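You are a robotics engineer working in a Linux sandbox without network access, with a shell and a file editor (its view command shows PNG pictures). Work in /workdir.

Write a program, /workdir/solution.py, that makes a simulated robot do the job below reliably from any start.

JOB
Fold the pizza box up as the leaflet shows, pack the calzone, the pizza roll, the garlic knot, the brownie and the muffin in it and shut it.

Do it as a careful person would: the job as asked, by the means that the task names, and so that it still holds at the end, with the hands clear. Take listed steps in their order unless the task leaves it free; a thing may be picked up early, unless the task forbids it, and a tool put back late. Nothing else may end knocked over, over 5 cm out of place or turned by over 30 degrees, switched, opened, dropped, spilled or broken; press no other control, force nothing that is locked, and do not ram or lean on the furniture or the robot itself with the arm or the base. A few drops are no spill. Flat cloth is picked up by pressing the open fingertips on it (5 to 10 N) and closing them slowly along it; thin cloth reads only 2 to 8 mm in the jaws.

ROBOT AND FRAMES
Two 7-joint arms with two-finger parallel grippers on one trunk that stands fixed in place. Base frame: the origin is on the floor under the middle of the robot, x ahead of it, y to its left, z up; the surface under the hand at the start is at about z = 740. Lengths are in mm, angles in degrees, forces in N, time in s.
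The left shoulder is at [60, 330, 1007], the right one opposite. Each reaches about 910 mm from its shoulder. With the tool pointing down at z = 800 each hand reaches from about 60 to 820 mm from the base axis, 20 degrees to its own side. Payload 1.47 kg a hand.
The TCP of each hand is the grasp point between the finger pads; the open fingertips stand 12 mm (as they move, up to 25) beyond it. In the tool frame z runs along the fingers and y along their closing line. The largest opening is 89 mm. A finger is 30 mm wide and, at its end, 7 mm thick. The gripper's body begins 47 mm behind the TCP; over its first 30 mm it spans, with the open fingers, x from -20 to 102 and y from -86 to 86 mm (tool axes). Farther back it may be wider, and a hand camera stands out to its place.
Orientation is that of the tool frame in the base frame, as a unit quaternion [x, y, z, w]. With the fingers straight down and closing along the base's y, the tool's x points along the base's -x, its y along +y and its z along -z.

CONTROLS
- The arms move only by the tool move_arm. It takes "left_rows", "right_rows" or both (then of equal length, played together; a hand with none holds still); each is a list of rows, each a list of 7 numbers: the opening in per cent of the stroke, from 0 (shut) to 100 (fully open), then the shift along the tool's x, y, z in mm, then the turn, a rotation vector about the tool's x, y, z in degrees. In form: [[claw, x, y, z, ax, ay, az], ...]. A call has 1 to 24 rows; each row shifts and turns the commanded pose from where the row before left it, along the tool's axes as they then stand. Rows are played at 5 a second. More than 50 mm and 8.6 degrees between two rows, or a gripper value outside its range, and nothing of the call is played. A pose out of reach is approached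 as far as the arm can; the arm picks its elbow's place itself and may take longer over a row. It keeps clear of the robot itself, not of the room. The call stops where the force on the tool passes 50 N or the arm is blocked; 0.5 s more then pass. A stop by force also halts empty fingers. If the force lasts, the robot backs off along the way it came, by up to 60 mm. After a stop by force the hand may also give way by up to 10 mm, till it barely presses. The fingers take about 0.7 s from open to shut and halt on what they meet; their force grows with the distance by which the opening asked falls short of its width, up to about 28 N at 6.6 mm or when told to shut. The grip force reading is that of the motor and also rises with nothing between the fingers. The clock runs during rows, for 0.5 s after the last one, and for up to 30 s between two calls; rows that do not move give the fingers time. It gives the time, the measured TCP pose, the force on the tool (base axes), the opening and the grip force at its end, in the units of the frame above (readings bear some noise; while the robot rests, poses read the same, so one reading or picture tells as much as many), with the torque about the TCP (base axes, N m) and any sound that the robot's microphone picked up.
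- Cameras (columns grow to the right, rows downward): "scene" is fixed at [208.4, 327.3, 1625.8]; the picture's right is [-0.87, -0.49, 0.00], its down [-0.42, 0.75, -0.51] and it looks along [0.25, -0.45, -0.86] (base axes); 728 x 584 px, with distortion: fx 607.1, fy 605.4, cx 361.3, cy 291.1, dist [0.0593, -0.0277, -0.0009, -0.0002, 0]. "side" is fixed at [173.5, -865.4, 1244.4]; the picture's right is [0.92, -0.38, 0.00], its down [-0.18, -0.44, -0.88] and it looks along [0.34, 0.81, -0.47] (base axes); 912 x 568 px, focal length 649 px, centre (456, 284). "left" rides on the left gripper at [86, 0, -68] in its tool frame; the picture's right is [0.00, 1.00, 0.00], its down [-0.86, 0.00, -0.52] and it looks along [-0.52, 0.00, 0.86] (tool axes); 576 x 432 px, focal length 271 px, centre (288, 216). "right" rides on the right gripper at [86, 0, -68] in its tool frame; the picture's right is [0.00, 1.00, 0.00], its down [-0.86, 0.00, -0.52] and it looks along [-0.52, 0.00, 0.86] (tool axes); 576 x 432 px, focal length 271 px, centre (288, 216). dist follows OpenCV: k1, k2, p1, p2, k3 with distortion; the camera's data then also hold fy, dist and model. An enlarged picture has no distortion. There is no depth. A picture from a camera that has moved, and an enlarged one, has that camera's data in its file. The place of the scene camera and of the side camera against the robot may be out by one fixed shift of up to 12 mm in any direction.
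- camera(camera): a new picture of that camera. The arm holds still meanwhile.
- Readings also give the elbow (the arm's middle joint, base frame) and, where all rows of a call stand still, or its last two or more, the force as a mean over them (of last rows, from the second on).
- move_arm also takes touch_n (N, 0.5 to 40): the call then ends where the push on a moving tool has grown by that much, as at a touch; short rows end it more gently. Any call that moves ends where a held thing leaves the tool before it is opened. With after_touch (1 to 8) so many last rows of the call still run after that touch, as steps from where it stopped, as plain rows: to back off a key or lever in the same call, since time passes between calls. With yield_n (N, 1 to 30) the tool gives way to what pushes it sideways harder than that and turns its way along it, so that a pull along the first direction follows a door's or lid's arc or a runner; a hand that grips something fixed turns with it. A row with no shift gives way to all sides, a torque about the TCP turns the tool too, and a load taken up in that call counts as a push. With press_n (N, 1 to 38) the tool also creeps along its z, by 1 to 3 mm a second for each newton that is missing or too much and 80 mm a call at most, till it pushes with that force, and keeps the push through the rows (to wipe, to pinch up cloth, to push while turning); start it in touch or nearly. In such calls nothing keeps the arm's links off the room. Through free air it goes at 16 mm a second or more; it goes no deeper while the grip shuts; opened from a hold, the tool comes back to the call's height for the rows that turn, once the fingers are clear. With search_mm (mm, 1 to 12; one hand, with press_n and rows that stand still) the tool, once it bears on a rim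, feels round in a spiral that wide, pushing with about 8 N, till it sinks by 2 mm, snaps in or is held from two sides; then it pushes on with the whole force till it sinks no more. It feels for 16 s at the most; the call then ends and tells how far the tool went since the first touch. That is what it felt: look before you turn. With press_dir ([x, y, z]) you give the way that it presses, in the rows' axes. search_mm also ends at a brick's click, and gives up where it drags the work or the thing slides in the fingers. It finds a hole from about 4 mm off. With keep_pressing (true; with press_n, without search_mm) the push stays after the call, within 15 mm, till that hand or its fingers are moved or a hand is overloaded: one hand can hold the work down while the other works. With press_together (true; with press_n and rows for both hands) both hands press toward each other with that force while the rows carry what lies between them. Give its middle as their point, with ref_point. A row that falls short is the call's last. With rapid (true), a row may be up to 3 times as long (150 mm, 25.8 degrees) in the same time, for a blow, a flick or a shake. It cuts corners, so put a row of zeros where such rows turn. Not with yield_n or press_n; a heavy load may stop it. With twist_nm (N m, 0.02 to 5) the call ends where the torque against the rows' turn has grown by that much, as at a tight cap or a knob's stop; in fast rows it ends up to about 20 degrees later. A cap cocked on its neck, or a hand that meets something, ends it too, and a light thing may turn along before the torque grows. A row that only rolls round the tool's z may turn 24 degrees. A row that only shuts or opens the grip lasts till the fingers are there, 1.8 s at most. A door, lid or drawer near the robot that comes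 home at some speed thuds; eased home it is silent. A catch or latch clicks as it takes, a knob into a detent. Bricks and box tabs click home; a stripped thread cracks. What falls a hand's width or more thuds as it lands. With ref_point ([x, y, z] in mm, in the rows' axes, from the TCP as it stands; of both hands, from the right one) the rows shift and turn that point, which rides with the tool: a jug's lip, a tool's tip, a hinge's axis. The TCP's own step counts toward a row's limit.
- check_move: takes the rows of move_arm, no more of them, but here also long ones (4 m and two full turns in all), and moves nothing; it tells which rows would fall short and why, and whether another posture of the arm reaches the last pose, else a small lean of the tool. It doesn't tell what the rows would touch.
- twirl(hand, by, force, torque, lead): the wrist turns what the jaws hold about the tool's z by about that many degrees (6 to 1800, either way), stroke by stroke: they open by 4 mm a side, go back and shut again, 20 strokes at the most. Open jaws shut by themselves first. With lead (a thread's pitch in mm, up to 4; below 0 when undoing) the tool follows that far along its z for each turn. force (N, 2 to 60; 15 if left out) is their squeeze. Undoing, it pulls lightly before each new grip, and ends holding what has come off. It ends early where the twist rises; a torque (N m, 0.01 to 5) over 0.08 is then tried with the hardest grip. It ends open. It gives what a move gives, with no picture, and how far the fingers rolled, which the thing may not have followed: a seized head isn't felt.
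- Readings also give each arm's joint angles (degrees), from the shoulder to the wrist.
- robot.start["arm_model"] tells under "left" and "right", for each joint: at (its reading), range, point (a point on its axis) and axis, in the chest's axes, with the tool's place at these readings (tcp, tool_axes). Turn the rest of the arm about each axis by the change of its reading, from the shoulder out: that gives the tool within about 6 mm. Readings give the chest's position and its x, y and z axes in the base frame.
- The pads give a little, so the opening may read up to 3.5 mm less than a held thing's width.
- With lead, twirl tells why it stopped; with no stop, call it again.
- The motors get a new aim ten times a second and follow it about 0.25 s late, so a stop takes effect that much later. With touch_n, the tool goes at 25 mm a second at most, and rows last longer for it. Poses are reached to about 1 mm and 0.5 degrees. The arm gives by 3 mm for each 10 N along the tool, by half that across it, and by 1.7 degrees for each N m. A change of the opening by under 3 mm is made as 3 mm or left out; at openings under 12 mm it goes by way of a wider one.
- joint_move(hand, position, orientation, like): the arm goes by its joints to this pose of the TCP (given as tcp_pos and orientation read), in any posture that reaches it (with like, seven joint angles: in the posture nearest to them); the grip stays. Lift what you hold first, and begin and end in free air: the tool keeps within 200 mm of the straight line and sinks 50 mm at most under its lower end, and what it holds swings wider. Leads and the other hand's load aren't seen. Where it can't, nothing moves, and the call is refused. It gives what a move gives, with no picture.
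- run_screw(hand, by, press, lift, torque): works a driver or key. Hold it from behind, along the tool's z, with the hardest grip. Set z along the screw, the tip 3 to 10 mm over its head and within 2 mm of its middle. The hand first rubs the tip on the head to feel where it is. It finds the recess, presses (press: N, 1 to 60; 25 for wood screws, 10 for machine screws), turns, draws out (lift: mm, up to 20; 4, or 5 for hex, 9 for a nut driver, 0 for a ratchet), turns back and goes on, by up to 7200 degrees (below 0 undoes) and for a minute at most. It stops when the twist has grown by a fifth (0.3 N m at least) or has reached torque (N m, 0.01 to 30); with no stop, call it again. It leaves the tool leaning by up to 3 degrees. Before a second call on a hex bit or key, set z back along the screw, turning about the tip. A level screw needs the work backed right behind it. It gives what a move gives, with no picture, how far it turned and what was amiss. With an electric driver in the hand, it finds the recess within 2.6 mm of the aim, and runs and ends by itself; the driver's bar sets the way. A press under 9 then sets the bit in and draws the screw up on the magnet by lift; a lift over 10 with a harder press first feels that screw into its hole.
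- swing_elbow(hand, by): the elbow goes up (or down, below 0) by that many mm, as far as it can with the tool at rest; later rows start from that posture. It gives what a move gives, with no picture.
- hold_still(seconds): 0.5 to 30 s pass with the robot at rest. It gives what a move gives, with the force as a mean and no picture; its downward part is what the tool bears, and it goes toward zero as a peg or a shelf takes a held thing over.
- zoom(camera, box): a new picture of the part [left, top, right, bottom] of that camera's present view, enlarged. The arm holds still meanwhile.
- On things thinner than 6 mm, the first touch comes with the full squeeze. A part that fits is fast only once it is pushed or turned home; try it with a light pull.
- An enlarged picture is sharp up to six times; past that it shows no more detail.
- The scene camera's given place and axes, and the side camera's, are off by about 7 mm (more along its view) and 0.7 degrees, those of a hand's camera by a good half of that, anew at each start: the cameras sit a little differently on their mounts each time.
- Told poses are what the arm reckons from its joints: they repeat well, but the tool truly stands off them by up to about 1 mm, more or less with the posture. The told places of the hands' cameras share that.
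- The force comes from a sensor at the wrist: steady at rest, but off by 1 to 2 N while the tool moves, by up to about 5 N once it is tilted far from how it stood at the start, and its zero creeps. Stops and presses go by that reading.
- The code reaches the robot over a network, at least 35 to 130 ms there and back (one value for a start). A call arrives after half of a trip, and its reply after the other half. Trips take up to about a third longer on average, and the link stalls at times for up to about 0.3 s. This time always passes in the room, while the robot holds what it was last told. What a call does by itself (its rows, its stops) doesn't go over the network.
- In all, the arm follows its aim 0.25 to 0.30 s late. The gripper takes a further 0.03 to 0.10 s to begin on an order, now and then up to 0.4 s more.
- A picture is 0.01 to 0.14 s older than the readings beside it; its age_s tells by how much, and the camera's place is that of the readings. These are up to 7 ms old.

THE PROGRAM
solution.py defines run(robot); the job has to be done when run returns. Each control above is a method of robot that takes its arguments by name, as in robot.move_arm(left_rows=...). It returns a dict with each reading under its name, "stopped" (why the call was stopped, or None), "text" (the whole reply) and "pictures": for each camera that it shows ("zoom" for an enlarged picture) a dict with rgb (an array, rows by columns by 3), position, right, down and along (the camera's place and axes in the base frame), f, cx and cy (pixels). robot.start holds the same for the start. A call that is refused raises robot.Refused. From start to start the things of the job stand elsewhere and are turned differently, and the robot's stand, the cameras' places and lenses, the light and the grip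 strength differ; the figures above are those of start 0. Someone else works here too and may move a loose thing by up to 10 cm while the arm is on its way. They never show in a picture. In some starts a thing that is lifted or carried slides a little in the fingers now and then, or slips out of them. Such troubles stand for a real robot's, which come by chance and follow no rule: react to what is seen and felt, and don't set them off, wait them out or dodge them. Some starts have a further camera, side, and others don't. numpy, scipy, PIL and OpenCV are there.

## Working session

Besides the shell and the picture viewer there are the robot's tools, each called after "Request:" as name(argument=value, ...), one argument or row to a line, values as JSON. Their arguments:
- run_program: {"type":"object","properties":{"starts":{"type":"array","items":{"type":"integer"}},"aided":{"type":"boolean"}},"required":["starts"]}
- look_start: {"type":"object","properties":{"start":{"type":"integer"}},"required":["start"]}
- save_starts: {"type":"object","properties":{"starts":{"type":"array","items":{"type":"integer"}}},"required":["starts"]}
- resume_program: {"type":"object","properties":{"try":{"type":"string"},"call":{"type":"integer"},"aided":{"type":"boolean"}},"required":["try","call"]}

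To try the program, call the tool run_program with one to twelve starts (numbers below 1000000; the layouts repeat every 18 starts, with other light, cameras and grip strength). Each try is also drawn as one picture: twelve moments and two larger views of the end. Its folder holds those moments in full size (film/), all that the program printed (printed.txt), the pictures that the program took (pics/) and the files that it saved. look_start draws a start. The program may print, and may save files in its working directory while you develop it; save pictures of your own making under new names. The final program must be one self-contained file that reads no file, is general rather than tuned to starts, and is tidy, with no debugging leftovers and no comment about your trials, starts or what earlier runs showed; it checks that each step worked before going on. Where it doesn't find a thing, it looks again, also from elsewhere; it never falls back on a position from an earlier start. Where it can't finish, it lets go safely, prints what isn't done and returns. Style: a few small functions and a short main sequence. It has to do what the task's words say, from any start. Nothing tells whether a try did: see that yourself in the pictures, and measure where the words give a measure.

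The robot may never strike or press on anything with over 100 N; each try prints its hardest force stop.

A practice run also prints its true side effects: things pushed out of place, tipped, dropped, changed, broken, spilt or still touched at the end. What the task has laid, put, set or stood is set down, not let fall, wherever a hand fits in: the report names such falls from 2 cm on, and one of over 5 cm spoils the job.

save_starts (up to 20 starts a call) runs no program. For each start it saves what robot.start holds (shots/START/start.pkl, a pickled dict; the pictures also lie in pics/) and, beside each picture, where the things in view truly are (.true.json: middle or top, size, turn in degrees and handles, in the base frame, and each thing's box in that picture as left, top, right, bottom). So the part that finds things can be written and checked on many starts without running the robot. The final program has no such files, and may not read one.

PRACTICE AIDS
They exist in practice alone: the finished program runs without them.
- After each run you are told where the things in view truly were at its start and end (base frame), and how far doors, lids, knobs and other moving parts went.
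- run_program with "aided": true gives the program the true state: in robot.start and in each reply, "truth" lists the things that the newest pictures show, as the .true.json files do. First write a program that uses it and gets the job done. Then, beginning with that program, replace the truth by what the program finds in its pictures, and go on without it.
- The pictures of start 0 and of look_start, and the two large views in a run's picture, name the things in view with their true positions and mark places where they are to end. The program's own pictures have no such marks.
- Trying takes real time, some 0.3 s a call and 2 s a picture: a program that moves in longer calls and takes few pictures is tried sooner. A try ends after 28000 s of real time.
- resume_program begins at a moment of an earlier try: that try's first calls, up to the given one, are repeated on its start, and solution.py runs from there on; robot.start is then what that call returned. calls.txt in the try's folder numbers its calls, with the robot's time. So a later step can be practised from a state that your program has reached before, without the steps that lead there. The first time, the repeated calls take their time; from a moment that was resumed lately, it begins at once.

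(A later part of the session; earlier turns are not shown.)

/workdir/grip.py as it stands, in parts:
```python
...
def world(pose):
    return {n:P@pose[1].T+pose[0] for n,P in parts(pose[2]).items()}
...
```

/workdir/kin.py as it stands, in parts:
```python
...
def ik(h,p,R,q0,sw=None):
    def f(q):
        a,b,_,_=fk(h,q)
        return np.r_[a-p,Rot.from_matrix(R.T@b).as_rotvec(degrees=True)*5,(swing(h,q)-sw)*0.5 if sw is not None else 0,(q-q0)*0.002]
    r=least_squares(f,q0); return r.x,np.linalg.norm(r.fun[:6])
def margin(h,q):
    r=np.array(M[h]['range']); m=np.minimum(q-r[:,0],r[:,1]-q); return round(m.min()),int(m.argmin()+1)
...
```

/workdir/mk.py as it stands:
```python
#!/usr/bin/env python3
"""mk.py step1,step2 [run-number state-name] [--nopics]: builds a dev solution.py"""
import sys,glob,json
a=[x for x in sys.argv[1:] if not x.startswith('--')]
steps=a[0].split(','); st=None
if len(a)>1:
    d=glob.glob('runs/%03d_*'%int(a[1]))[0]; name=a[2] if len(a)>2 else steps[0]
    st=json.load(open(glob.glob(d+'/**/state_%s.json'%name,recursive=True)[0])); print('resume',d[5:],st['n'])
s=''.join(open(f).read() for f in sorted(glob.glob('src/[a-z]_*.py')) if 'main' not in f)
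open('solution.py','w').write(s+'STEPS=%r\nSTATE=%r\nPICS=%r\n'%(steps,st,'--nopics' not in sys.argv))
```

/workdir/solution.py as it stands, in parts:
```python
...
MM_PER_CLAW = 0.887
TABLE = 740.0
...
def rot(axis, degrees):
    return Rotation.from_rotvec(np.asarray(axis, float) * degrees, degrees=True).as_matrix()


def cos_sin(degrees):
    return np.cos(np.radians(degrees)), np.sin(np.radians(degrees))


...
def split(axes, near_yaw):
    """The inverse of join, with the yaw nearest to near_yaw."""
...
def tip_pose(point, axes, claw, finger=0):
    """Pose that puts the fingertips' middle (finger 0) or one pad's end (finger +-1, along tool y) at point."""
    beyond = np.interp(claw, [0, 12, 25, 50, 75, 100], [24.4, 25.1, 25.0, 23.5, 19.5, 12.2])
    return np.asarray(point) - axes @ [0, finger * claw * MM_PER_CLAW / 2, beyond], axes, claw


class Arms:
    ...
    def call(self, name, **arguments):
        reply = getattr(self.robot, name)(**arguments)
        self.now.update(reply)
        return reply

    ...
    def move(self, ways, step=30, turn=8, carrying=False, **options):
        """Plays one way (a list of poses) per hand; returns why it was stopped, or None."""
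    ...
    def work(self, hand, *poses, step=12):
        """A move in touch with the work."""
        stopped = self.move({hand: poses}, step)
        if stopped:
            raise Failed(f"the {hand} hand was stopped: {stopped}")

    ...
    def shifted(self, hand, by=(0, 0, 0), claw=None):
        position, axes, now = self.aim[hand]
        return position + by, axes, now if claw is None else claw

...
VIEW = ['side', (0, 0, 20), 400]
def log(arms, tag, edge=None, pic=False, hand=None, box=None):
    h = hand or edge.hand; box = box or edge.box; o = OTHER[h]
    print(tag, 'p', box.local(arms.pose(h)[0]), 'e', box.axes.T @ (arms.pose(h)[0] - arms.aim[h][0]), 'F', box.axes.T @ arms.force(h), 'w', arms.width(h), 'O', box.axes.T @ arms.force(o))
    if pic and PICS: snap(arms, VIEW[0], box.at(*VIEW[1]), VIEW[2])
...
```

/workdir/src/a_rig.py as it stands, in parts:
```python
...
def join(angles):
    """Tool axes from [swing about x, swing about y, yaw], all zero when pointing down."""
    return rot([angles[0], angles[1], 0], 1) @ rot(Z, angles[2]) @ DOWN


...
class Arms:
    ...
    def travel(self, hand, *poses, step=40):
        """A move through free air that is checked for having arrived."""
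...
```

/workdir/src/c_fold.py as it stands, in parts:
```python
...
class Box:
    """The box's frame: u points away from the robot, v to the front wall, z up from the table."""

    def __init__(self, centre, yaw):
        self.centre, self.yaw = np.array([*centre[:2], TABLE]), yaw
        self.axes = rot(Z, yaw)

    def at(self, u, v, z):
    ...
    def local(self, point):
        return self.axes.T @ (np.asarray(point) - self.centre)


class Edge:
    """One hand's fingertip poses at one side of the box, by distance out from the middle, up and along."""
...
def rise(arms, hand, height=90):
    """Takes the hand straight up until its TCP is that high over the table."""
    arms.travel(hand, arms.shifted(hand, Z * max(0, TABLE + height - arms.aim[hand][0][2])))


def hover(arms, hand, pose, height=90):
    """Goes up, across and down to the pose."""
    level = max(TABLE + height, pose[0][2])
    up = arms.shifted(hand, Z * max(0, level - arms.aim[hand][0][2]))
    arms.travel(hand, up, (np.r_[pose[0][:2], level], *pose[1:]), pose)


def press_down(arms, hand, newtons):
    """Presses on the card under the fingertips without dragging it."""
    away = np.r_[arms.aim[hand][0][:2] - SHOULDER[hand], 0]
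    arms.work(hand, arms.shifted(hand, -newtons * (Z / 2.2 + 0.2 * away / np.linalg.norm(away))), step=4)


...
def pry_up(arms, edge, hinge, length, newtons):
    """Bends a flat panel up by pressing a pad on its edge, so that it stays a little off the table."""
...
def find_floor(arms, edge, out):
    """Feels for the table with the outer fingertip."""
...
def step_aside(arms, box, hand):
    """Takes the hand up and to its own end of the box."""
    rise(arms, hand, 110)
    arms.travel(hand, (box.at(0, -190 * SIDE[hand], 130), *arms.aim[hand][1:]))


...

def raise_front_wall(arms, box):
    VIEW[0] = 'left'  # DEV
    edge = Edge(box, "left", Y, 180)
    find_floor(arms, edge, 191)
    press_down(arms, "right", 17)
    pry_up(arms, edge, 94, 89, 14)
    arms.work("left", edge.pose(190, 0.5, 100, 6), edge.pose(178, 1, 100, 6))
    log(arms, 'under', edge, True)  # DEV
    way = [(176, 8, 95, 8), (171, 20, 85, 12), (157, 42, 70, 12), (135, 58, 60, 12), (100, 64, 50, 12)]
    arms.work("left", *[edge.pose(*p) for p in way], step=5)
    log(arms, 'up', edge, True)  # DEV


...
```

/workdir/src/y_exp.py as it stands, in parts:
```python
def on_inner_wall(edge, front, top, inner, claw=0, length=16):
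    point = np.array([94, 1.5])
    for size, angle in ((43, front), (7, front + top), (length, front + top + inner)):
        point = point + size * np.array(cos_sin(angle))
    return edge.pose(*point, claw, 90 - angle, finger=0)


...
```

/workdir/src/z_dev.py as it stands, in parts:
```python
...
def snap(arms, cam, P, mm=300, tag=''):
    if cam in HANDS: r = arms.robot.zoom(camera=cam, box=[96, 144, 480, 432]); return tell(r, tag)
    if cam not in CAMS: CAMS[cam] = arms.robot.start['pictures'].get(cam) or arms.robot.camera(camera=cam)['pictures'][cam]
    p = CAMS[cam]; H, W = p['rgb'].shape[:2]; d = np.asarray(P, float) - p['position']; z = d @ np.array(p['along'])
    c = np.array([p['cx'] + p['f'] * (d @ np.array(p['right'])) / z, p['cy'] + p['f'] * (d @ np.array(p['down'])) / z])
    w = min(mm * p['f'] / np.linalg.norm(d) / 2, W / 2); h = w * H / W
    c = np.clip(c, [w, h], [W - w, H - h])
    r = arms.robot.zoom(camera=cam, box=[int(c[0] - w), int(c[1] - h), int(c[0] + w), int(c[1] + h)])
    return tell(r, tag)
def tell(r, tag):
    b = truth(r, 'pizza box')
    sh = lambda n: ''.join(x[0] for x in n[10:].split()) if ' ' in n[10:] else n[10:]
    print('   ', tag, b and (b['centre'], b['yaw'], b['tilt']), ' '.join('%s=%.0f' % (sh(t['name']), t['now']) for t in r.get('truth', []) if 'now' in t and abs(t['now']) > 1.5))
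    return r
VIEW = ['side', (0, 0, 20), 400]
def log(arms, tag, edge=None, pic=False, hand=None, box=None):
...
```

```bash
cd /workdir; python3 - <<'E'
s=open('src/c_fold.py').read()
s=s[:s.index('def raise_front_wall')]+'''def on_inner_wall(edge, front, top, inner, claw=0):
    """The grip on the inner wall when the three creases of the front stand at these angles."""
    point = np.array([94, 1.5])
    for length, angle in ((43, front), (7, front + top), (16, front + top + inner)):
        point = point + length * np.array(cos_sin(angle))
    return edge.pose(*point, claw, 90 - angle, finger=0)


def between(edge, inner, outer):
    """The pose with the ends of the two pads at these (out, z) points."""
    span = np.subtract(outer, inner)
    lean = np.degrees(np.arctan2(-span[1], span[0]))
    return edge.pose(*inner, np.hypot(*span) / MM_PER_CLAW, lean, finger=-1)


def raise_front_wall(arms, box):
    VIEW[0] = 'left'  # DEV
    edge = Edge(box, "left", Y, 180)
    find_floor(arms, edge, 191)
    press_down(arms, "right", 17)
    pry_up(arms, edge, 94, 89, 14)
    arms.work("left", edge.pose(190, 0.5, 100, 6), edge.pose(178, 1, 100, 6))
    log(arms, 'under', edge, True)  # DEV
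    way = [(176, 8, 95, 8), (171, 20, 85, 12), (157, 42, 70, 12), (135, 58, 60, 12), (100, 64, 50, 12)]
    arms.work("left", *[edge.pose(*p) for p in way], step=5)
    log(arms, 'up', edge, True)  # DEV
    arms.work("left", on_inner_wall(edge, 70, 17, 3, 30), on_inner_wall(edge, 70, 17, 3))
    log(arms, 'grip', edge, True)  # DEV
    arms.work("left", on_inner_wall(edge, 50, 35, 15), on_inner_wall(edge, 15, 55, 28))
    arms.call("hold_still", seconds=3)
    log(arms, 'bent', edge, True)  # DEV
    arms.work("left", on_inner_wall(edge, 30, 35, 10), on_inner_wall(edge, 30, 35, 10, 35))


def roll_front_wall(arms, box):
    """Backs the front wall with one finger while the other rolls the inner wall down, then presses the tabs home."""
    VIEW[0] = 'left'  # DEV
    edge = Edge(box, "left", Y, 180)
    hover(arms, "left", between(edge, (160, 44), (190, 32)), 115)
    way = [((126, 53), (153, 32)), ((104, 58), (128, 28)), ((88, 66), (110, 31)), ((76, 69), (99, 32)),
           ((65, 59), (99, 31)), ((59, 45), (98.5, 29)), ((59, 31), (98, 24)), ((63, 19), (97.5, 17)),
           ((70, 13), (97, 13)), ((78, 12), (96.5, 12)), ((84, 13), (96, 13))]
    arms.work("left", *[between(edge, *p) for p in way], step=6)
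    arms.work("left", arms.shifted("left", claw=0))
    log(arms, 'pinch', edge, True)  # DEV
    arms.work("left", arms.shifted("left", -9 * Z), step=3)
    log(arms, 'down', edge, True)  # DEV
    arms.work("left", edge.pose(91, 13, 0, finger=0), edge.pose(91, 13, 30, finger=0))
    hover(arms, "left", edge.pose(87, 52, 0, finger=0), 80)
    arms.work("left", edge.pose(87, 34, 0, finger=0), step=3)
    log(arms, 'seat', edge, True)  # DEV
    rise(arms, "left", 80)
'''
open('src/c_fold.py','w').write(s)
E
cat > src/d_lid.py <<'E'


# ---------------------------------------------------------------- the lid

SPOT, SPOT_YAW = np.array([440.0, -110.0]), -5


class Lid:
    """The lid's frame for given angles of the back wall and of the lid: u, along the lid, into its inner face."""

    def __init__(self, box, back, lid=0):
        cos, sin = cos_sin(back)
        self.hinge = box.at(0, -94 - 43 * cos, 1.5 + 43 * sin)
        self.axes = box.axes @ rot(X, -back - lid) @ np.diag([1, -1, 1])

    def at(self, u, along, inward):
        return self.hinge + self.axes @ [u, along, inward]

    def pose(self, point, approach, closing, claw):
        """A pose from vectors in the lid's frame; the fingers point along approach, tool y along closing."""
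        z, y = self.axes @ approach, self.axes @ closing
        return tip_pose(self.at(*point), np.column_stack([np.cross(y, z), y, z]), claw)

    def on_wing(self, side, angle, claw=0, back=0):
        """The grip on the front end of a wing folded by that angle, or that much short of it."""
        cos, sin = cos_sin(angle)
        out, normal = np.array([side * cos, 0, sin]), np.array([-side * sin, 0, cos])
        approach = -0.94 * Y - 0.342 * out
        return self.pose(side * 84.5 * X + 142 * Y + 21 * out - back * approach, approach, side * WINGSIGN[side] * normal, claw)

    def on_flap(self, angle, claw=0, back=0):
        cos, sin = cos_sin(angle)
        out = np.array([0, cos, sin])
        return self.pose(178 * Y + (15 + back) * out, -out, FLAPSIGN * np.array([0, -sin, cos]), claw)


WINGSIGN = {1: 1, -1: 1}
FLAPSIGN = 1
E
rm src/y_exp.py; ./mk.py ready
cat > t.py <<'E'
from kin import *
import solution as S
from solution import *
from grip import *
np.set_printoptions(precision=0,suppress=True)
def best(h,pose,q0=None):
    res=[]
    rng=np.random.default_rng(0)
    for k in range(8):
        q=rng.uniform([-90,-40,-90,60,-150,0,-150],[90,70,90,150,150,110,150])
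        q,e=ik(h,*pose[:2],q,30); q=(q+180)%360-180
        if e<1 and margin(h,q)[0]>0: res.append((margin(h,q),q))
    return sorted(res,key=lambda r:-r[0][0])[:2]
b=Box(SPOT,SPOT_YAW)
t=Box(SPOT,SPOT_YAW)
for sg in (1,-1):
  S.WINGSIGN={1:sg,-1:sg}; S.FLAPSIGN=sg
  print('sign',sg)
  for name,pose in [('far25',Lid(b,25).on_wing(1,0)),('far90',Lid(b,90).on_wing(1,0)),('far90r',Lid(b,90).on_wing(1,110)),('near47',Lid(b,47).on_wing(-1,0)),('near47r',Lid(b,47).on_wing(-1,110)),('flap47',Lid(b,47).on_flap(0)),('flap10',Lid(b,10).on_flap(110))]:
    print(name,pose[0],'x',pose[1][:,0]*10,split(pose[1],-120),best('right',pose))
E
python3 t.py
```

```text
sign 1
far25 [ 529. -401.  829.] x [-10.  -2.   1.] [64. 19.  8.] [((29, 7), array([-56.,  56.,  37.,  86.,  18.,  92., 146.])), ((29, 7), array([ 124.,  -56., -143.,   86.,   18.,   92.,  146.]))]
far90 [ 545. -214.  949.] x [-9.  1.  3.] [ 2. 20. -5.] [((27, 7), array([ -32.,   34.,   57.,   88.,  -18.,   91., -148.])), ((27, 1), array([ 148.,  -34., -123.,   88.,  -18.,   91., -148.]))]
far90r [ 508. -183.  949.] x [ 2. -9.  3.] [ -19.   -5. -255.] [((46, 7), array([-48.,  27.,  86., 113., -46.,  80., 129.])), ((46, 7), array([-48.,  27.,  86., 113., -46.,  80., 129.]))]
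near47 [ 306. -335.  894.] x [ 9. -3.  3.] [  39.  -25. -193.] [((5, 4), array([-10., -52., -34., 176.,  26.,  53., -36.])), ((5, 4), array([170.,  52., 146., 176.,  26.,  53., -36.]))]
near47r [ 347. -318.  912.] x [-4. -8. -4.] [  25.    5. -292.] [((29, 4), array([ 35., -37., -47., 152.,  -2.,  62., 110.])), ((29, 4), array([ 35., -37., -47., 152.,  -2.,  62., 110.]))]
flap47 [ 416. -381.  932.] x [-10.   1.   0.] [43. -4. -5.] [((18, 7), array([ 50., -29., -75., 137.,  15.,  64., 157.])), ((18, 7), array([ 50., -29., -75., 137.,  15.,  64., 157.]))]
flap10 [ 415. -401.  814.] x [-10.   1.   0.] [-30.   3.  -5.] [((37, 4), array([ -84.,   30.,   89.,  144.,  -66.,   69., -123.])), ((37, 4), array([  96.,  -30.,  -91.,  144.,  -66.,   69., -123.]))]
sign -1
far25 [ 529. -401.  829.] x [10.  2. -1.] [  64.   19. -172.] [((62, 2), array([-56.,  56.,  37.,  86.,  18.,  92., -34.])), ((62, 2), array([-56.,  56.,  37.,  86.,  18.,  92., -34.]))]
far90 [ 545. -214.  949.] x [ 9. -1. -3.] [   2.   20. -185.] [((84, 2), array([-32.,  34.,  57.,  88., -18.,  91.,  32.])), ((84, 2), array([-32.,  34.,  57.,  88., -18.,  91.,  32.]))]
far90r [ 508. -183.  949.] x [-2.  9. -3.] [-19.  -5. -75.] [((68, 4), array([-48.,  27.,  86., 113., -46.,  80., -51.])), ((68, 4), array([-48.,  27.,  86., 113., -46.,  80., -51.]))]
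near47 [ 306. -335.  894.] x [-9.  3. -3.] [ 39. -25. -13.] [((20, 5), array([  44.,  -30.,  -89.,  151., -155.,  -41.,  -50.])), ((20, 5), array([-136.,   30.,   91.,  151., -155.,  -41.,  -50.]))]
near47r [ 347. -318.  912.] x [4. 8. 4.] [  25.    5. -112.] [((29, 4), array([ 35., -37., -47., 152.,  -2.,  62., -70.])), ((29, 4), array([ 35., -37., -47., 152.,  -2.,  62., -70.]))]
flap47 [ 416. -381.  932.] x [10. -1.  0.] [  43.   -4. -185.] [((44, 4), array([ 50., -29., -75., 137.,  15.,  64., -23.])), ((44, 4), array([ 50., -29., -75., 137.,  15.,  64., -23.]))]
flap10 [ 415. -401.  814.] x [10. -1. -0.] [ -30.    3. -185.] [((37, 4), array([ 96., -30., -91., 144., -66.,  69.,  57.])), ((37, 4), array([-84.,  30.,  89., 144., -66.,  69.,  57.]))]
```

```bash
cd /workdir; python3 - <<'E'
s=open('src/c_fold.py').read()
s=s.replace('''    def __init__(self, centre, yaw):
        self.centre, self.yaw = np.array([*centre[:2], TABLE]), yaw
        self.axes = rot(Z, yaw)
''','''    def __init__(self, centre, yaw, tilt=0):
        """With a tilt, the box is tipped up on its front edge."""
        self.yaw, self.axes = yaw, rot(Z, yaw) @ rot(X, -tilt)
        self.centre = np.array([*centre[:2], TABLE]) + (rot(Z, yaw) - self.axes) @ (95.5 * Y)
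''')
open('src/c_fold.py','w').write(s)
s=open('src/d_lid.py').read()
s=s[:s.index('WINGSIGN = ')].replace('side * WINGSIGN[side] * normal','-normal').replace('FLAPSIGN * np.array([0, -sin, cos])','np.array([0, sin, -cos])')
s+='''def on_front(box, claw=0, z=9):
    return Edge(box, "left", Y, 180).pose(90.5, z, claw, finger=0)


def raise_back_wall(arms, box):
    VIEW[0] = 'right'  # DEV
    step_aside(arms, box, "right")
    hover(arms, "left", on_front(box, 30), 80)
    arms.work("left", on_front(box))
    box = Box(SPOT, SPOT_YAW, 25)
    lid = Lid(box, -2.2, -1.4)
    hover(arms, "right", lid.on_wing(1, 0, 50, 90), 260)
    arms.work("left", on_front(Box(SPOT, SPOT_YAW)), on_front(box), step=15)
    log(arms, 'tilted', hand='left', box=Box(SPOT, SPOT_YAW), pic=True)  # DEV
    arms.work("right", lid.on_wing(1, 0, 50), step=20)
    arms.work("right", lid.on_wing(1, 0))
    log(arms, 'grip', hand='right', box=Box(SPOT, SPOT_YAW), pic=True)  # DEV
    boxes = [Box(SPOT, SPOT_YAW, tilt) for tilt in (17, 8, 0)]
    arms.move({"left": [on_front(b) for b in boxes], "right": [Lid(b, a).on_wing(1, 0) for b, a in zip(boxes, (8, 20, 32))]}, 15)
    box = boxes[-1]
    log(arms, 'flat', hand='right', box=box, pic=True)  # DEV
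    arms.work("right", *[Lid(box, a).on_wing(1, 0) for a in (42, 52, 61, 70, 79, 88)], step=20)
    log(arms, 'up', hand='right', box=box, pic=True)  # DEV


def fold_wing(arms, box, side, back):
    lid = Lid(box, back)
    arms.work("right", *[lid.on_wing(side, a) for a in range(15, 106, 15)])
    log(arms, 'rolled', hand='right', box=box, pic=True)  # DEV
    arms.call("hold_still", seconds=6)
    arms.work("right", *[Lid(box, b).on_wing(side, a) for a, b in np.linspace((105, back), (60, 47), 5)[1:]], step=20)
    log(arms, 'back', hand='right', box=box, pic=True)  # DEV
    lid = Lid(box, 47)
    arms.work("right", lid.on_wing(side, 60, 25))
    arms.work("right", lid.on_wing(side, 60, 25, 80), step=25)
    log(arms, 'free', hand='right', box=box, pic=True)  # DEV


def fold_far_wing(arms, box):
    fold_wing(arms, Box(SPOT, SPOT_YAW), 1, 88)
'''
open('src/d_lid.py','w').write(s)
E
./mk.py raise_back_wall,fold_far_wing 34 end
cat > t.py <<'E'
from solution import *
from grip import *
b=Box(SPOT,SPOT_YAW); L=Lid(b,88)
for side in (1,-1):
  for a,c in ((0,50),(0,100),(0,0),(45,0),(90,0),(105,0),(115,0),(60,25)):
    p=L.on_wing(side,a,c); r=[]
    for n,P in world(p).items():
        Q=(P-L.hinge)@L.axes
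        half=np.where(Q[:,1]<178,84,np.interp(Q[:,1],[178,211],[78,66.5]))
        d=np.linalg.norm(np.c_[np.maximum(np.abs(Q[:,0])-half,0),np.maximum(Q[:,1]-211,0),Q[:,2]],axis=1)-1.5
        r.append((round(d.min()),n))
    print(side,a,c,sorted(r)[:3],np.round(split(p[1],-120)))
E
python3 t.py
```

```text
resume 034_start16 165
1 0 50 [(22, 'pad+'), (22, 'pad-'), (30, 'body')] [   4.   20. -185.]
1 0 100 [(24, 'body'), (40, 'box'), (43, 'pad+')] [   4.   20. -185.]
1 0 0 [(6, 'pad+'), (6, 'pad-'), (17, 'back+')] [   4.   20. -185.]
1 45 0 [(6, 'pad+'), (6, 'pad-'), (16, 'back-')] [ -11.   15. -140.]
1 90 0 [(5, 'pad+'), (5, 'pad-'), (15, 'back-')] [-18.   2. -95.]
1 105 0 [(4, 'pad-'), (5, 'pad+'), (9, 'body')] [-18.  -4. -80.]
1 115 0 [(1, 'link-'), (2, 'pad-'), (5, 'body')] [-17.  -7. -70.]
1 60 25 [(10, 'pad-'), (12, 'pad+'), (21, 'back-')] [ -14.   11. -125.]
-1 0 50 [(22, 'pad+'), (22, 'pad-'), (31, 'back+')] [   0.  -20. -185.]
-1 0 100 [(25, 'cam'), (30, 'body'), (43, 'pad+')] [   0.  -20. -185.]
-1 0 0 [(6, 'pad+'), (6, 'pad-'), (17, 'back+')] [   0.  -20. -185.]
-1 45 0 [(6, 'pad+'), (6, 'pad-'), (16, 'back-')] [ -13.  -13. -230.]
-1 90 0 [(5, 'pad+'), (5, 'pad-'), (15, 'back-')] [ -18.    2. -275.]
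-1 105 0 [(4, 'pad-'), (5, 'pad+'), (8, 'body')] [ -17.    7. -290.]
-1 115 0 [(1, 'link-'), (2, 'pad-'), (4, 'body')] [ -15.   10. -300.]
-1 60 25 [(10, 'pad-'), (12, 'pad+'), (21, 'back-')] [ -16.   -9. -245.]
```

Request:
resume_program(
  try="034_start16",
  call=165,
  aided=true,
)

```text
start 16: the program ran to its end; ended at 239 s after 25 calls; force stops 0; side effects: pizza box front is still touched; pizza box inner is still touched; picture: runs/035_start16/film.png
truly, at the start (base frame, mm): pizza box middle [397.0, -127.0, 741.0], turned 165.0 degrees; calzone middle [320.0, 193.0, 764.0], turned -93.0 degrees; pizza box inside top [397.0, -129.0, 743.0], turned 165.0 degrees; pizza roll middle [422.0, 191.0, 763.0], turned -93.0 degrees; garlic knot middle [524.0, 186.0, 763.0], turned -93.0 degrees; brownie middle [368.0, 122.0, 763.0], turned -93.0 degrees; muffin middle [470.0, 117.0, 766.0], turned -93.0 degrees; dishtowel middle [677.0, 156.0, 768.0], its own corners [[634.0, 176.0, 741.0], [664.0, 237.0, 766.0], [632.0, 220.0, 768.0], [717.0, 38.0, 754.0]], 16% lying open; pizza box right side middle [291.0, -98.0, 741.0], turned to 0.0 degrees (shut 90.0, open 0.0); pizza box back wall middle [367.0, -239.0, 741.0], turned to -0.0 degrees (shut 90.0, open 0.0); bread board middle [420.0, 155.0, 746.0], turned -93.0 degrees; pizza box right back ear middle [260.0, -209.0, 741.0], turned to 0.0 degrees (shut 90.0, open 0.0); pizza box left side middle [504.0, -157.0, 741.0], turned to 0.0 degrees (shut 90.0, open 0.0); pizza box front wall middle [428.0, -16.0, 741.0], turned to -0.0 degrees (shut 90.0, open 0.0); pizza box right front ear middle [322.0, 16.0, 741.0], turned to -0.0 degrees (shut 90.0, open 0.0); pizza box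 wall top middle [435.0, 8.0, 741.0], turned to 0.0 degrees (shut 90.0, open 0.0)
truly, at the end (base frame, mm): pizza box middle [440.0, -111.0, 742.0], turned 175.0 degrees; calzone middle [320.0, 193.0, 764.0], turned -93.0 degrees; pizza box inside top [440.0, -112.0, 743.0], turned 175.0 degrees; pizza roll middle [422.0, 191.0, 763.0], turned -93.0 degrees; garlic knot middle [524.0, 186.0, 763.0], turned -93.0 degrees; brownie middle [368.0, 122.0, 763.0], turned -93.0 degrees; muffin middle [470.0, 117.0, 766.0], turned -93.0 degrees; pizza box inner wall middle [448.0, -23.0, 765.0], turned to 100.4 degrees (shut 90.0, open 0.0); pizza box front wall middle [448.0, -17.0, 763.0], turned to 89.8 degrees (shut 90.0, open 0.0); pizza box wall top middle [448.0, -20.0, 785.0], turned to 80.2 degrees (shut 90.0, open 0.0); pizza box left front ear middle [510.0, -26.0, 764.0], turned to 89.6 degrees (shut 90.0, open 0.0); pizza box right side middle [351.0, -103.0, 763.0], turned to 88.7 degrees (shut 90.0, open 0.0); pizza box left side middle [529.0, -119.0, 763.0], turned to 88.7 degrees (shut 90.0, open 0.0); pizza box lid flap middle [415.0, -394.0, 885.0], turned to 0.0 degrees (shut 90.0, open 0.0); pizza box left lid wing middle [516.0, -311.0, 835.0], turned to 60.3 degrees (shut 90.0, open 0.0); bread board middle [420.0, 155.0, 746.0], turned -93.0 degrees
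truly, parts that move: pizza box right side turns from 90 (shut) to 0 (open) degrees: 0 at the start, 0 to 88.7 on the way, 88.7 at the end; pizza box back wall turns from 90 (shut) to 0 (open) degrees: -0 at the start, -0 to -0 on the way, 0 at the end; pizza box right back ear turns from 90 (shut) to 0 (open) degrees: 0 at the start, 0 to 81.7 on the way, 81.6 at the end; pizza box left side turns from 90 (shut) to 0 (open) degrees: 0 at the start, 0 to 88.7 on the way, 88.7 at the end; pizza box front wall turns from 90 (shut) to 0 (open) degrees: -0 at the start, -0 to 90.7 on the way, 89.8 at the end; pizza box right front ear turns from 90 (shut) to 0 (open) degrees: -0 at the start, -0 to 90.9 on the way, 89.6 at the end; pizza box wall top turns from 90 (shut) to 0 (open) degrees: 0 at the start, 0 to 80.9 on the way, 80.2 at the end; pizza box inner wall turns from 90 (shut) to 0 (open) degrees: 106.1 at the start, 98.3 to 106.1 on the way, 100.4 at the end
== raise_back_wall call 165 t 199.3
tilted p [ -0.6 104.5  32.2] e [-0.6 -0.5 -0.2] F [-0.2  0.3  0.7] w 9.1 O [-0.6  0.4  0.2]
     ([441.0, -102.0, 781.0], 175.0, 25) iw=100 fw=90 wt=81 rfe=90 lfe=90 rs=89 ls=89
grip p [ 113.4 -268.4  157.8] e [-0.4  0.4 -0.5] F [-0.8  0.4  0.3] w 2.9 O [-0.2  0.3  0.7]
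     ([441.0, -101.0, 782.0], 175.0, 25) iw=100 fw=90 wt=81 rfe=90 lfe=90 rs=89 ls=89
flat p [ 113.1 -271.1  111.5] e [-0.8 -0.7 -0.2] F [-0.8 -1.6  0.3] w 2.9 O [0.3 1.9 1.2]
     ([440.0, -110.0, 744.0], 175.0, 2) iw=100 fw=90 wt=80 rfe=90 lfe=90 rs=89 ls=89
up p [ 112.6 -102.6  208.9] e [-1.3 -1.3 -0.4] F [-0.  -2.   0.6] w 3.2 O [-0.3  1.3  0.9]
     ([440.0, -111.0, 742.0], 175.0, 0) iw=100 fw=90 wt=80 rfe=90 lfe=90 rs=89 ls=89
== fold_far_wing call 181 t 221.6
rolled p [ 76.4 -73.8 210.3] e [-0.5 -0.9  0. ] F [ 2.5 -2.6 -0.1] w 3.2 O [-1.5  2.   3.6]
     ([439.0, -111.0, 742.0], 175.0, 0) iw=100 fw=90 wt=80 rfe=90 lfe=90 llw=105 rs=89
back p [  98.1 -216.6  171.5] e [-1.   0.7  0.6] F [0.3 0.1 0.1] w 2.9 O [-0.6  0.7  2.4]
     ([440.0, -111.0, 742.0], 175.0, 0) iw=100 fw=90 wt=80 rfe=90 lfe=90 llw=60 rs=89
free p [ 111.5 -250.8  243.4] e [-1.5  0.6  0.8] F [-0.3  0.1  0.3] w 22.0 O [-1.4  0.1  4.1]
     ([440.0, -111.0, 742.0], 175.0, 0) iw=100 fw=90 wt=80 rfe=90 lfe=90 rs=89 ls=89 llw=60
== end call 190 t 238.7
```

View /workdir/runs/035_start16/film.png

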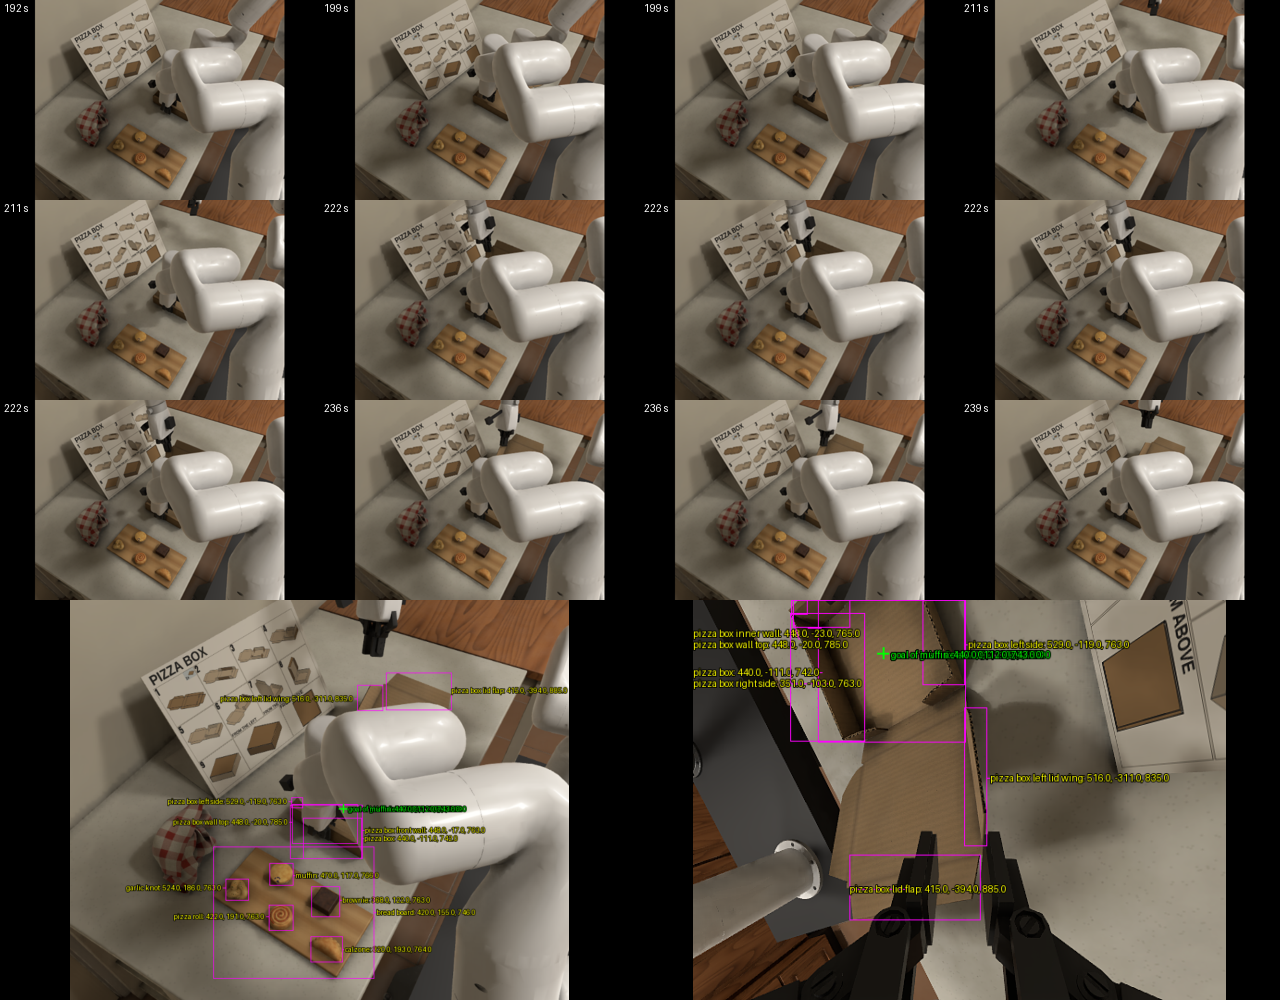

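```bash
cd /workdir; python3 - <<'E'
s=open('src/d_lid.py').read()
s=s.replace('np.array([440.0, -110.0]), -5','np.array([425.0, -110.0]), 12\nREST = 38').replace('(60, 47), 5)','(60, REST), 5)').replace('Lid(box, 47)','Lid(box, REST)')
s=s.replace('''

def on_front(''','''
    def on_top(self, along, opening):
        """The fingers astride the lid's front end, the outer pad on its outer face."""
        return self.pose([0, along, opening / 2 - 1.5], -Y, -Z, opening / MM_PER_CLAW)


def on_front(''',1).replace('claw)\n\n\n    def on_top','claw)\n\n    def on_top')
s+='''

def fold_near_wing(arms, box):
    VIEW[0] = 'right'  # DEV
    box = Box(SPOT, SPOT_YAW)
    arms.work("left", on_front(box))  # DEV
    lid = Lid(box, REST)
    arms.travel("right", lid.on_wing(-1, 0, 80, 90))
    log(arms, 'before', hand='right', box=box, pic=True)  # DEV
    arms.work("right", lid.on_wing(-1, 0, 80), step=25)
    arms.work("right", lid.on_wing(-1, 0))
    log(arms, 'grip', hand='right', box=box, pic=True)  # DEV
    arms.work("right", *[Lid(box, a).on_wing(-1, 0) for a in (48, 58, 68)], step=20)
    fold_wing(arms, box, -1, 68)


def fold_flap(arms, box):
    VIEW[0] = 'right'  # DEV
    box = Box(SPOT, SPOT_YAW)
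    lid = Lid(box, REST)
    arms.travel("right", lid.on_flap(0, 80, 70))
    log(arms, 'before', hand='right', box=box, pic=True)  # DEV
    arms.work("right", lid.on_flap(0, 80), step=25)
    arms.work("right", lid.on_flap(0))
    log(arms, 'grip', hand='right', box=box, pic=True)  # DEV
    arms.work("right", *[Lid(box, b).on_flap(a) for a, b in np.linspace((0, REST), (120, 15), 9)[1:]])
    log(arms, 'bent', hand='right', box=box, pic=True)  # DEV
    arms.call("hold_still", seconds=4)
    arms.work("right", *[Lid(box, b).on_flap(a) for a, b in np.linspace((120, 15), (68, REST), 4)[1:]], step=20)
    arms.work("right", lid.on_flap(68, 30))
    arms.work("right", lid.on_flap(68, 30, 50), step=25)
    log(arms, 'free', hand='right', box=box, pic=True)  # DEV
'''
open('src/d_lid.py','w').write(s)
s=open('src/z_dev.py').read()
s=s.replace("    return r\nVIEW","""    B = Box(SPOT, SPOT_YAW)
    print('       ', ' '.join('%s%s' % (sh(t['name']), np.round(B.local(t['centre'])).astype(int)) for t in r.get('truth', []) if t['name'][10:] in ('lid', 'lid flap', 'back wall', 'left lid wing', 'right lid wing'))) if LIDLOG else 0
    return r
LIDLOG = True
VIEW""").replace("box=[96, 144, 480, 432]","box=[0, 0, 576, 432]")
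s=s.replace("sh = lambda n: ''.join(x[0] for x in n[10:].split()) if ' ' in n[10:] else n[10:]","sh = lambda n: ''.join(x[0] for x in n[10:].split()) if ' ' in n[10:] else n[10:]")
open('src/z_dev.py','w').write(s)
E
./mk.py fold_near_wing,fold_flap 35 end; sed -n 1,45p src/d_lid.py
```

```text
resume 035_start16 190


# ---------------------------------------------------------------- the lid

SPOT, SPOT_YAW = np.array([425.0, -110.0]), 12
REST = 38


class Lid:
    """The lid's frame for given angles of the back wall and of the lid: u, along the lid, into its inner face."""

    def __init__(self, box, back, lid=0):
        cos, sin = cos_sin(back)
        self.hinge = box.at(0, -94 - 43 * cos, 1.5 + 43 * sin)
        self.axes = box.axes @ rot(X, -back - lid) @ np.diag([1, -1, 1])

    def at(self, u, along, inward):
        return self.hinge + self.axes @ [u, along, inward]

    def pose(self, point, approach, closing, claw):
        """A pose from vectors in the lid's frame; the fingers point along approach, tool y along closing."""
        z, y = self.axes @ approach, self.axes @ closing
        return tip_pose(self.at(*point), np.column_stack([np.cross(y, z), y, z]), claw)

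    def on_wing(self, side, angle, claw=0, back=0):
        """The grip on the front end of a wing folded by that angle, or that much short of it."""
        cos, sin = cos_sin(angle)
        out, normal = np.array([side * cos, 0, sin]), np.array([-side * sin, 0, cos])
        approach = -0.94 * Y - 0.342 * out
        return self.pose(side * 84.5 * X + 142 * Y + 21 * out - back * approach, approach, -normal, claw)

    def on_flap(self, angle, claw=0, back=0):
        cos, sin = cos_sin(angle)
        out = np.array([0, cos, sin])
        return self.pose(178 * Y + (15 + back) * out, -out, np.array([0, sin, -cos]), claw)

    def on_top(self, along, opening):
        """The fingers astride the lid's front end, the outer pad on its outer face."""
        return self.pose([0, along, opening / 2 - 1.5], -Y, -Z, opening / MM_PER_CLAW)


def on_front(box, claw=0, z=9):
    return Edge(box, "left", Y, 180).pose(90.5, z, claw, finger=0)
```

Request:
resume_program(
  try="035_start16",
  call=190,
  aided=true,
)

```text
start 16: the program ran to its end; ended at 283 s after 29 calls; force stops 0; side effects: pizza box front is still touched; pizza box inner is still touched; picture: runs/036_start16/film.png
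truly, at the start (base frame, mm): pizza box middle [397.0, -127.0, 741.0], turned 165.0 degrees; calzone middle [320.0, 193.0, 764.0], turned -93.0 degrees; pizza box inside top [397.0, -129.0, 743.0], turned 165.0 degrees; pizza roll middle [422.0, 191.0, 763.0], turned -93.0 degrees; garlic knot middle [524.0, 186.0, 763.0], turned -93.0 degrees; brownie middle [368.0, 122.0, 763.0], turned -93.0 degrees; muffin middle [470.0, 117.0, 766.0], turned -93.0 degrees; dishtowel middle [677.0, 156.0, 768.0], its own corners [[634.0, 176.0, 741.0], [664.0, 237.0, 766.0], [632.0, 220.0, 768.0], [717.0, 38.0, 754.0]], 16% lying open; pizza box right side middle [291.0, -98.0, 741.0], turned to 0.0 degrees (shut 90.0, open 0.0); pizza box back wall middle [367.0, -239.0, 741.0], turned to -0.0 degrees (shut 90.0, open 0.0); bread board middle [420.0, 155.0, 746.0], turned -93.0 degrees; pizza box right back ear middle [260.0, -209.0, 741.0], turned to 0.0 degrees (shut 90.0, open 0.0); pizza box left side middle [504.0, -157.0, 741.0], turned to 0.0 degrees (shut 90.0, open 0.0); pizza box front wall middle [428.0, -16.0, 741.0], turned to -0.0 degrees (shut 90.0, open 0.0); pizza box right front ear middle [322.0, 16.0, 741.0], turned to -0.0 degrees (shut 90.0, open 0.0); pizza box wall top middle [435.0, 8.0, 741.0], turned to 0.0 degrees (shut 90.0, open 0.0)
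truly, at the end (base frame, mm): pizza box middle [425.0, -110.0, 742.0], turned -168.0 degrees; calzone middle [320.0, 193.0, 764.0], turned -93.0 degrees; pizza box inside top [425.0, -112.0, 743.0], turned -168.0 degrees; pizza roll middle [422.0, 191.0, 763.0], turned -93.0 degrees; garlic knot middle [524.0, 186.0, 763.0], turned -93.0 degrees; brownie middle [368.0, 122.0, 763.0], turned -93.0 degrees; muffin middle [470.0, 117.0, 766.0], turned -93.0 degrees; pizza box inner wall middle [407.0, -24.0, 765.0], turned to 100.5 degrees (shut 90.0, open 0.0); pizza box front wall middle [405.0, -18.0, 763.0], turned to 89.6 degrees (shut 90.0, open 0.0); pizza box wall top middle [406.0, -21.0, 785.0], turned to 80.1 degrees (shut 90.0, open 0.0); pizza box left front ear middle [467.0, -8.0, 764.0], turned to 89.6 degrees (shut 90.0, open 0.0); pizza box lid flap middle [485.0, -394.0, 858.0], turned to 67.4 degrees (shut 90.0, open 0.0); pizza box right side middle [337.0, -129.0, 763.0], turned to 88.6 degrees (shut 90.0, open 0.0); pizza box left side middle [512.0, -92.0, 763.0], turned to 88.5 degrees (shut 90.0, open 0.0); pizza box lid middle [469.0, -317.0, 801.0], turned to -0.6 degrees (shut 90.0, open 0.0); pizza box right lid wing middle [377.0, -333.0, 815.0], turned to 60.1 degrees (shut 90.0, open 0.0)
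truly, parts that move: pizza box right side turns from 90 (shut) to 0 (open) degrees: 0 at the start, 0 to 88.7 on the way, 88.6 at the end; pizza box back wall turns from 90 (shut) to 0 (open) degrees: -0 at the start, -0 to -0 on the way, 0 at the end; pizza box right back ear turns from 90 (shut) to 0 (open) degrees: 0 at the start, 0 to 81.7 on the way, 81.6 at the end; pizza box left side turns from 90 (shut) to 0 (open) degrees: 0 at the start, 0 to 88.7 on the way, 88.5 at the end; pizza box front wall turns from 90 (shut) to 0 (open) degrees: -0 at the start, -0 to 90.5 on the way, 89.6 at the end; pizza box right front ear turns from 90 (shut) to 0 (open) degrees: -0 at the start, -0 to 90 on the way, 89.6 at the end; pizza box wall top turns from 90 (shut) to 0 (open) degrees: 0 at the start, 0 to 80.9 on the way, 80.1 at the end; pizza box inner wall turns from 90 (shut) to 0 (open) degrees: 98.3 at the start, 98.3 to 100.5 on the way, 100.5 at the end
== fold_near_wing call 190 t 238.8
before p [-143.  -318.5  177.9] e [-0.5  1.3 -0. ] F [-0.6  0.5  0.2] w 71.6 O [ 0.2 -0.1  0.9]
     ([425.0, -110.0, 742.0], -168.0, 0) iw=100 fw=90 wt=80 rfe=90 lfe=90 rs=89 ls=89
        lf[   0 -287  141] rlw[-101 -203   81]
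grip p [-114.4 -257.5  129.3] e [-0.6  0.3 -0.2] F [-0.6  0.5  0.4] w 2.9 O [-0.1 -0.5  0.8]
     ([425.0, -110.0, 742.0], -168.0, 0) iw=100 fw=90 wt=80 rfe=90 lfe=90 rs=89 ls=89
        rlw[-101 -200   85] lf[   0 -282  148]
rolled p [ -77.9 -144.8  205.1] e [-1.   0.8  0.2] F [-0.9 -0.2  0. ] w 3.2 O [1.  0.4 0.7]
     ([424.0, -110.0, 742.0], -168.0, 0) iw=100 fw=90 wt=80 rfe=90 lfe=90 rlw=104 rs=89
        rlw[ -81 -130  133] lf[  -1 -184  223] lid[  -1 -144  124]
back p [ -99.4 -240.8  149.8] e [-0.3  1.4  0.3] F [-0.2  0.1  1.1] w 2.9 O [-0.2  0.4  0.6]
     ([425.0, -110.0, 742.0], -168.0, 0) iw=100 fw=90 wt=80 rfe=90 lfe=90 rlw=60 rs=89
        rlw[ -93 -192   96] lf[   0 -281  148] lid[   0 -198   83]
free p [-113.6 -286.3  216.2] e [-0.7  0.9  1.2] F [-0.5  0.2  0.1] w 22.0 O [-0.4 -0.2  0.8]
     ([425.0, -110.0, 742.0], -168.0, 0) iw=100 fw=90 wt=80 rfe=90 lfe=90 rs=89 ls=89 rlw=60
        lf[   0 -282  148] rlw[ -93 -192   96]
== fold_flap call 206 t 265.1
before p [   0.4 -347.8  201.3] e [0.4 1.6 0.3] F [-0.6  0.3  0.2] w 70.9 O [-0.2 -0.1  1. ]
     ([425.0, -110.0, 742.0], -168.0, 0) iw=100 fw=90 wt=80 rfe=90 lfe=90 rs=89 ls=89
        lf[   0 -285  144]
grip p [  -0.1 -298.   162.1] e [-0.1  1.2  0.3] F [-0.4  0.4  0.3] w 2.9 O [-0.3  0.3  1.1]
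     ([425.0, -110.0, 742.0], -168.0, 0) iw=100 fw=90 wt=80 rfe=90 lfe=90 rs=89 ls=89
        lf[   0 -281  149] lid[   0 -198   83]
bent p [   0.4 -279.6   87.1] e [0.4 0.  0.5] F [-1.2 -1.9  1.1] w 2.9 O [0.4 0.7 1.2]
     ([425.0, -110.0, 742.0], -168.0, 0) iw=100 fw=90 wt=80 lf=120 rfe=90 lfe=90 llw=60 rlw=60
        lf[   1 -295   72] lid[   0 -221   37] llw[  93 -220   51] rlw[ -92 -221   51]
free p [  -0.7 -242.9  224.2] e [-0.7  0.6  0.4] F [ 0.  -0.3  0.6] w 26.8 O [-0.1 -0.3  0.9]
     ([425.0, -110.0, 742.0], -168.0, 0) iw=100 fw=90 wt=80 rfe=90 lfe=90 lf=67 rs=89 ls=88
        lf[   0 -290  118] lid[   0 -212   61]
== end call 219 t 283.2
```

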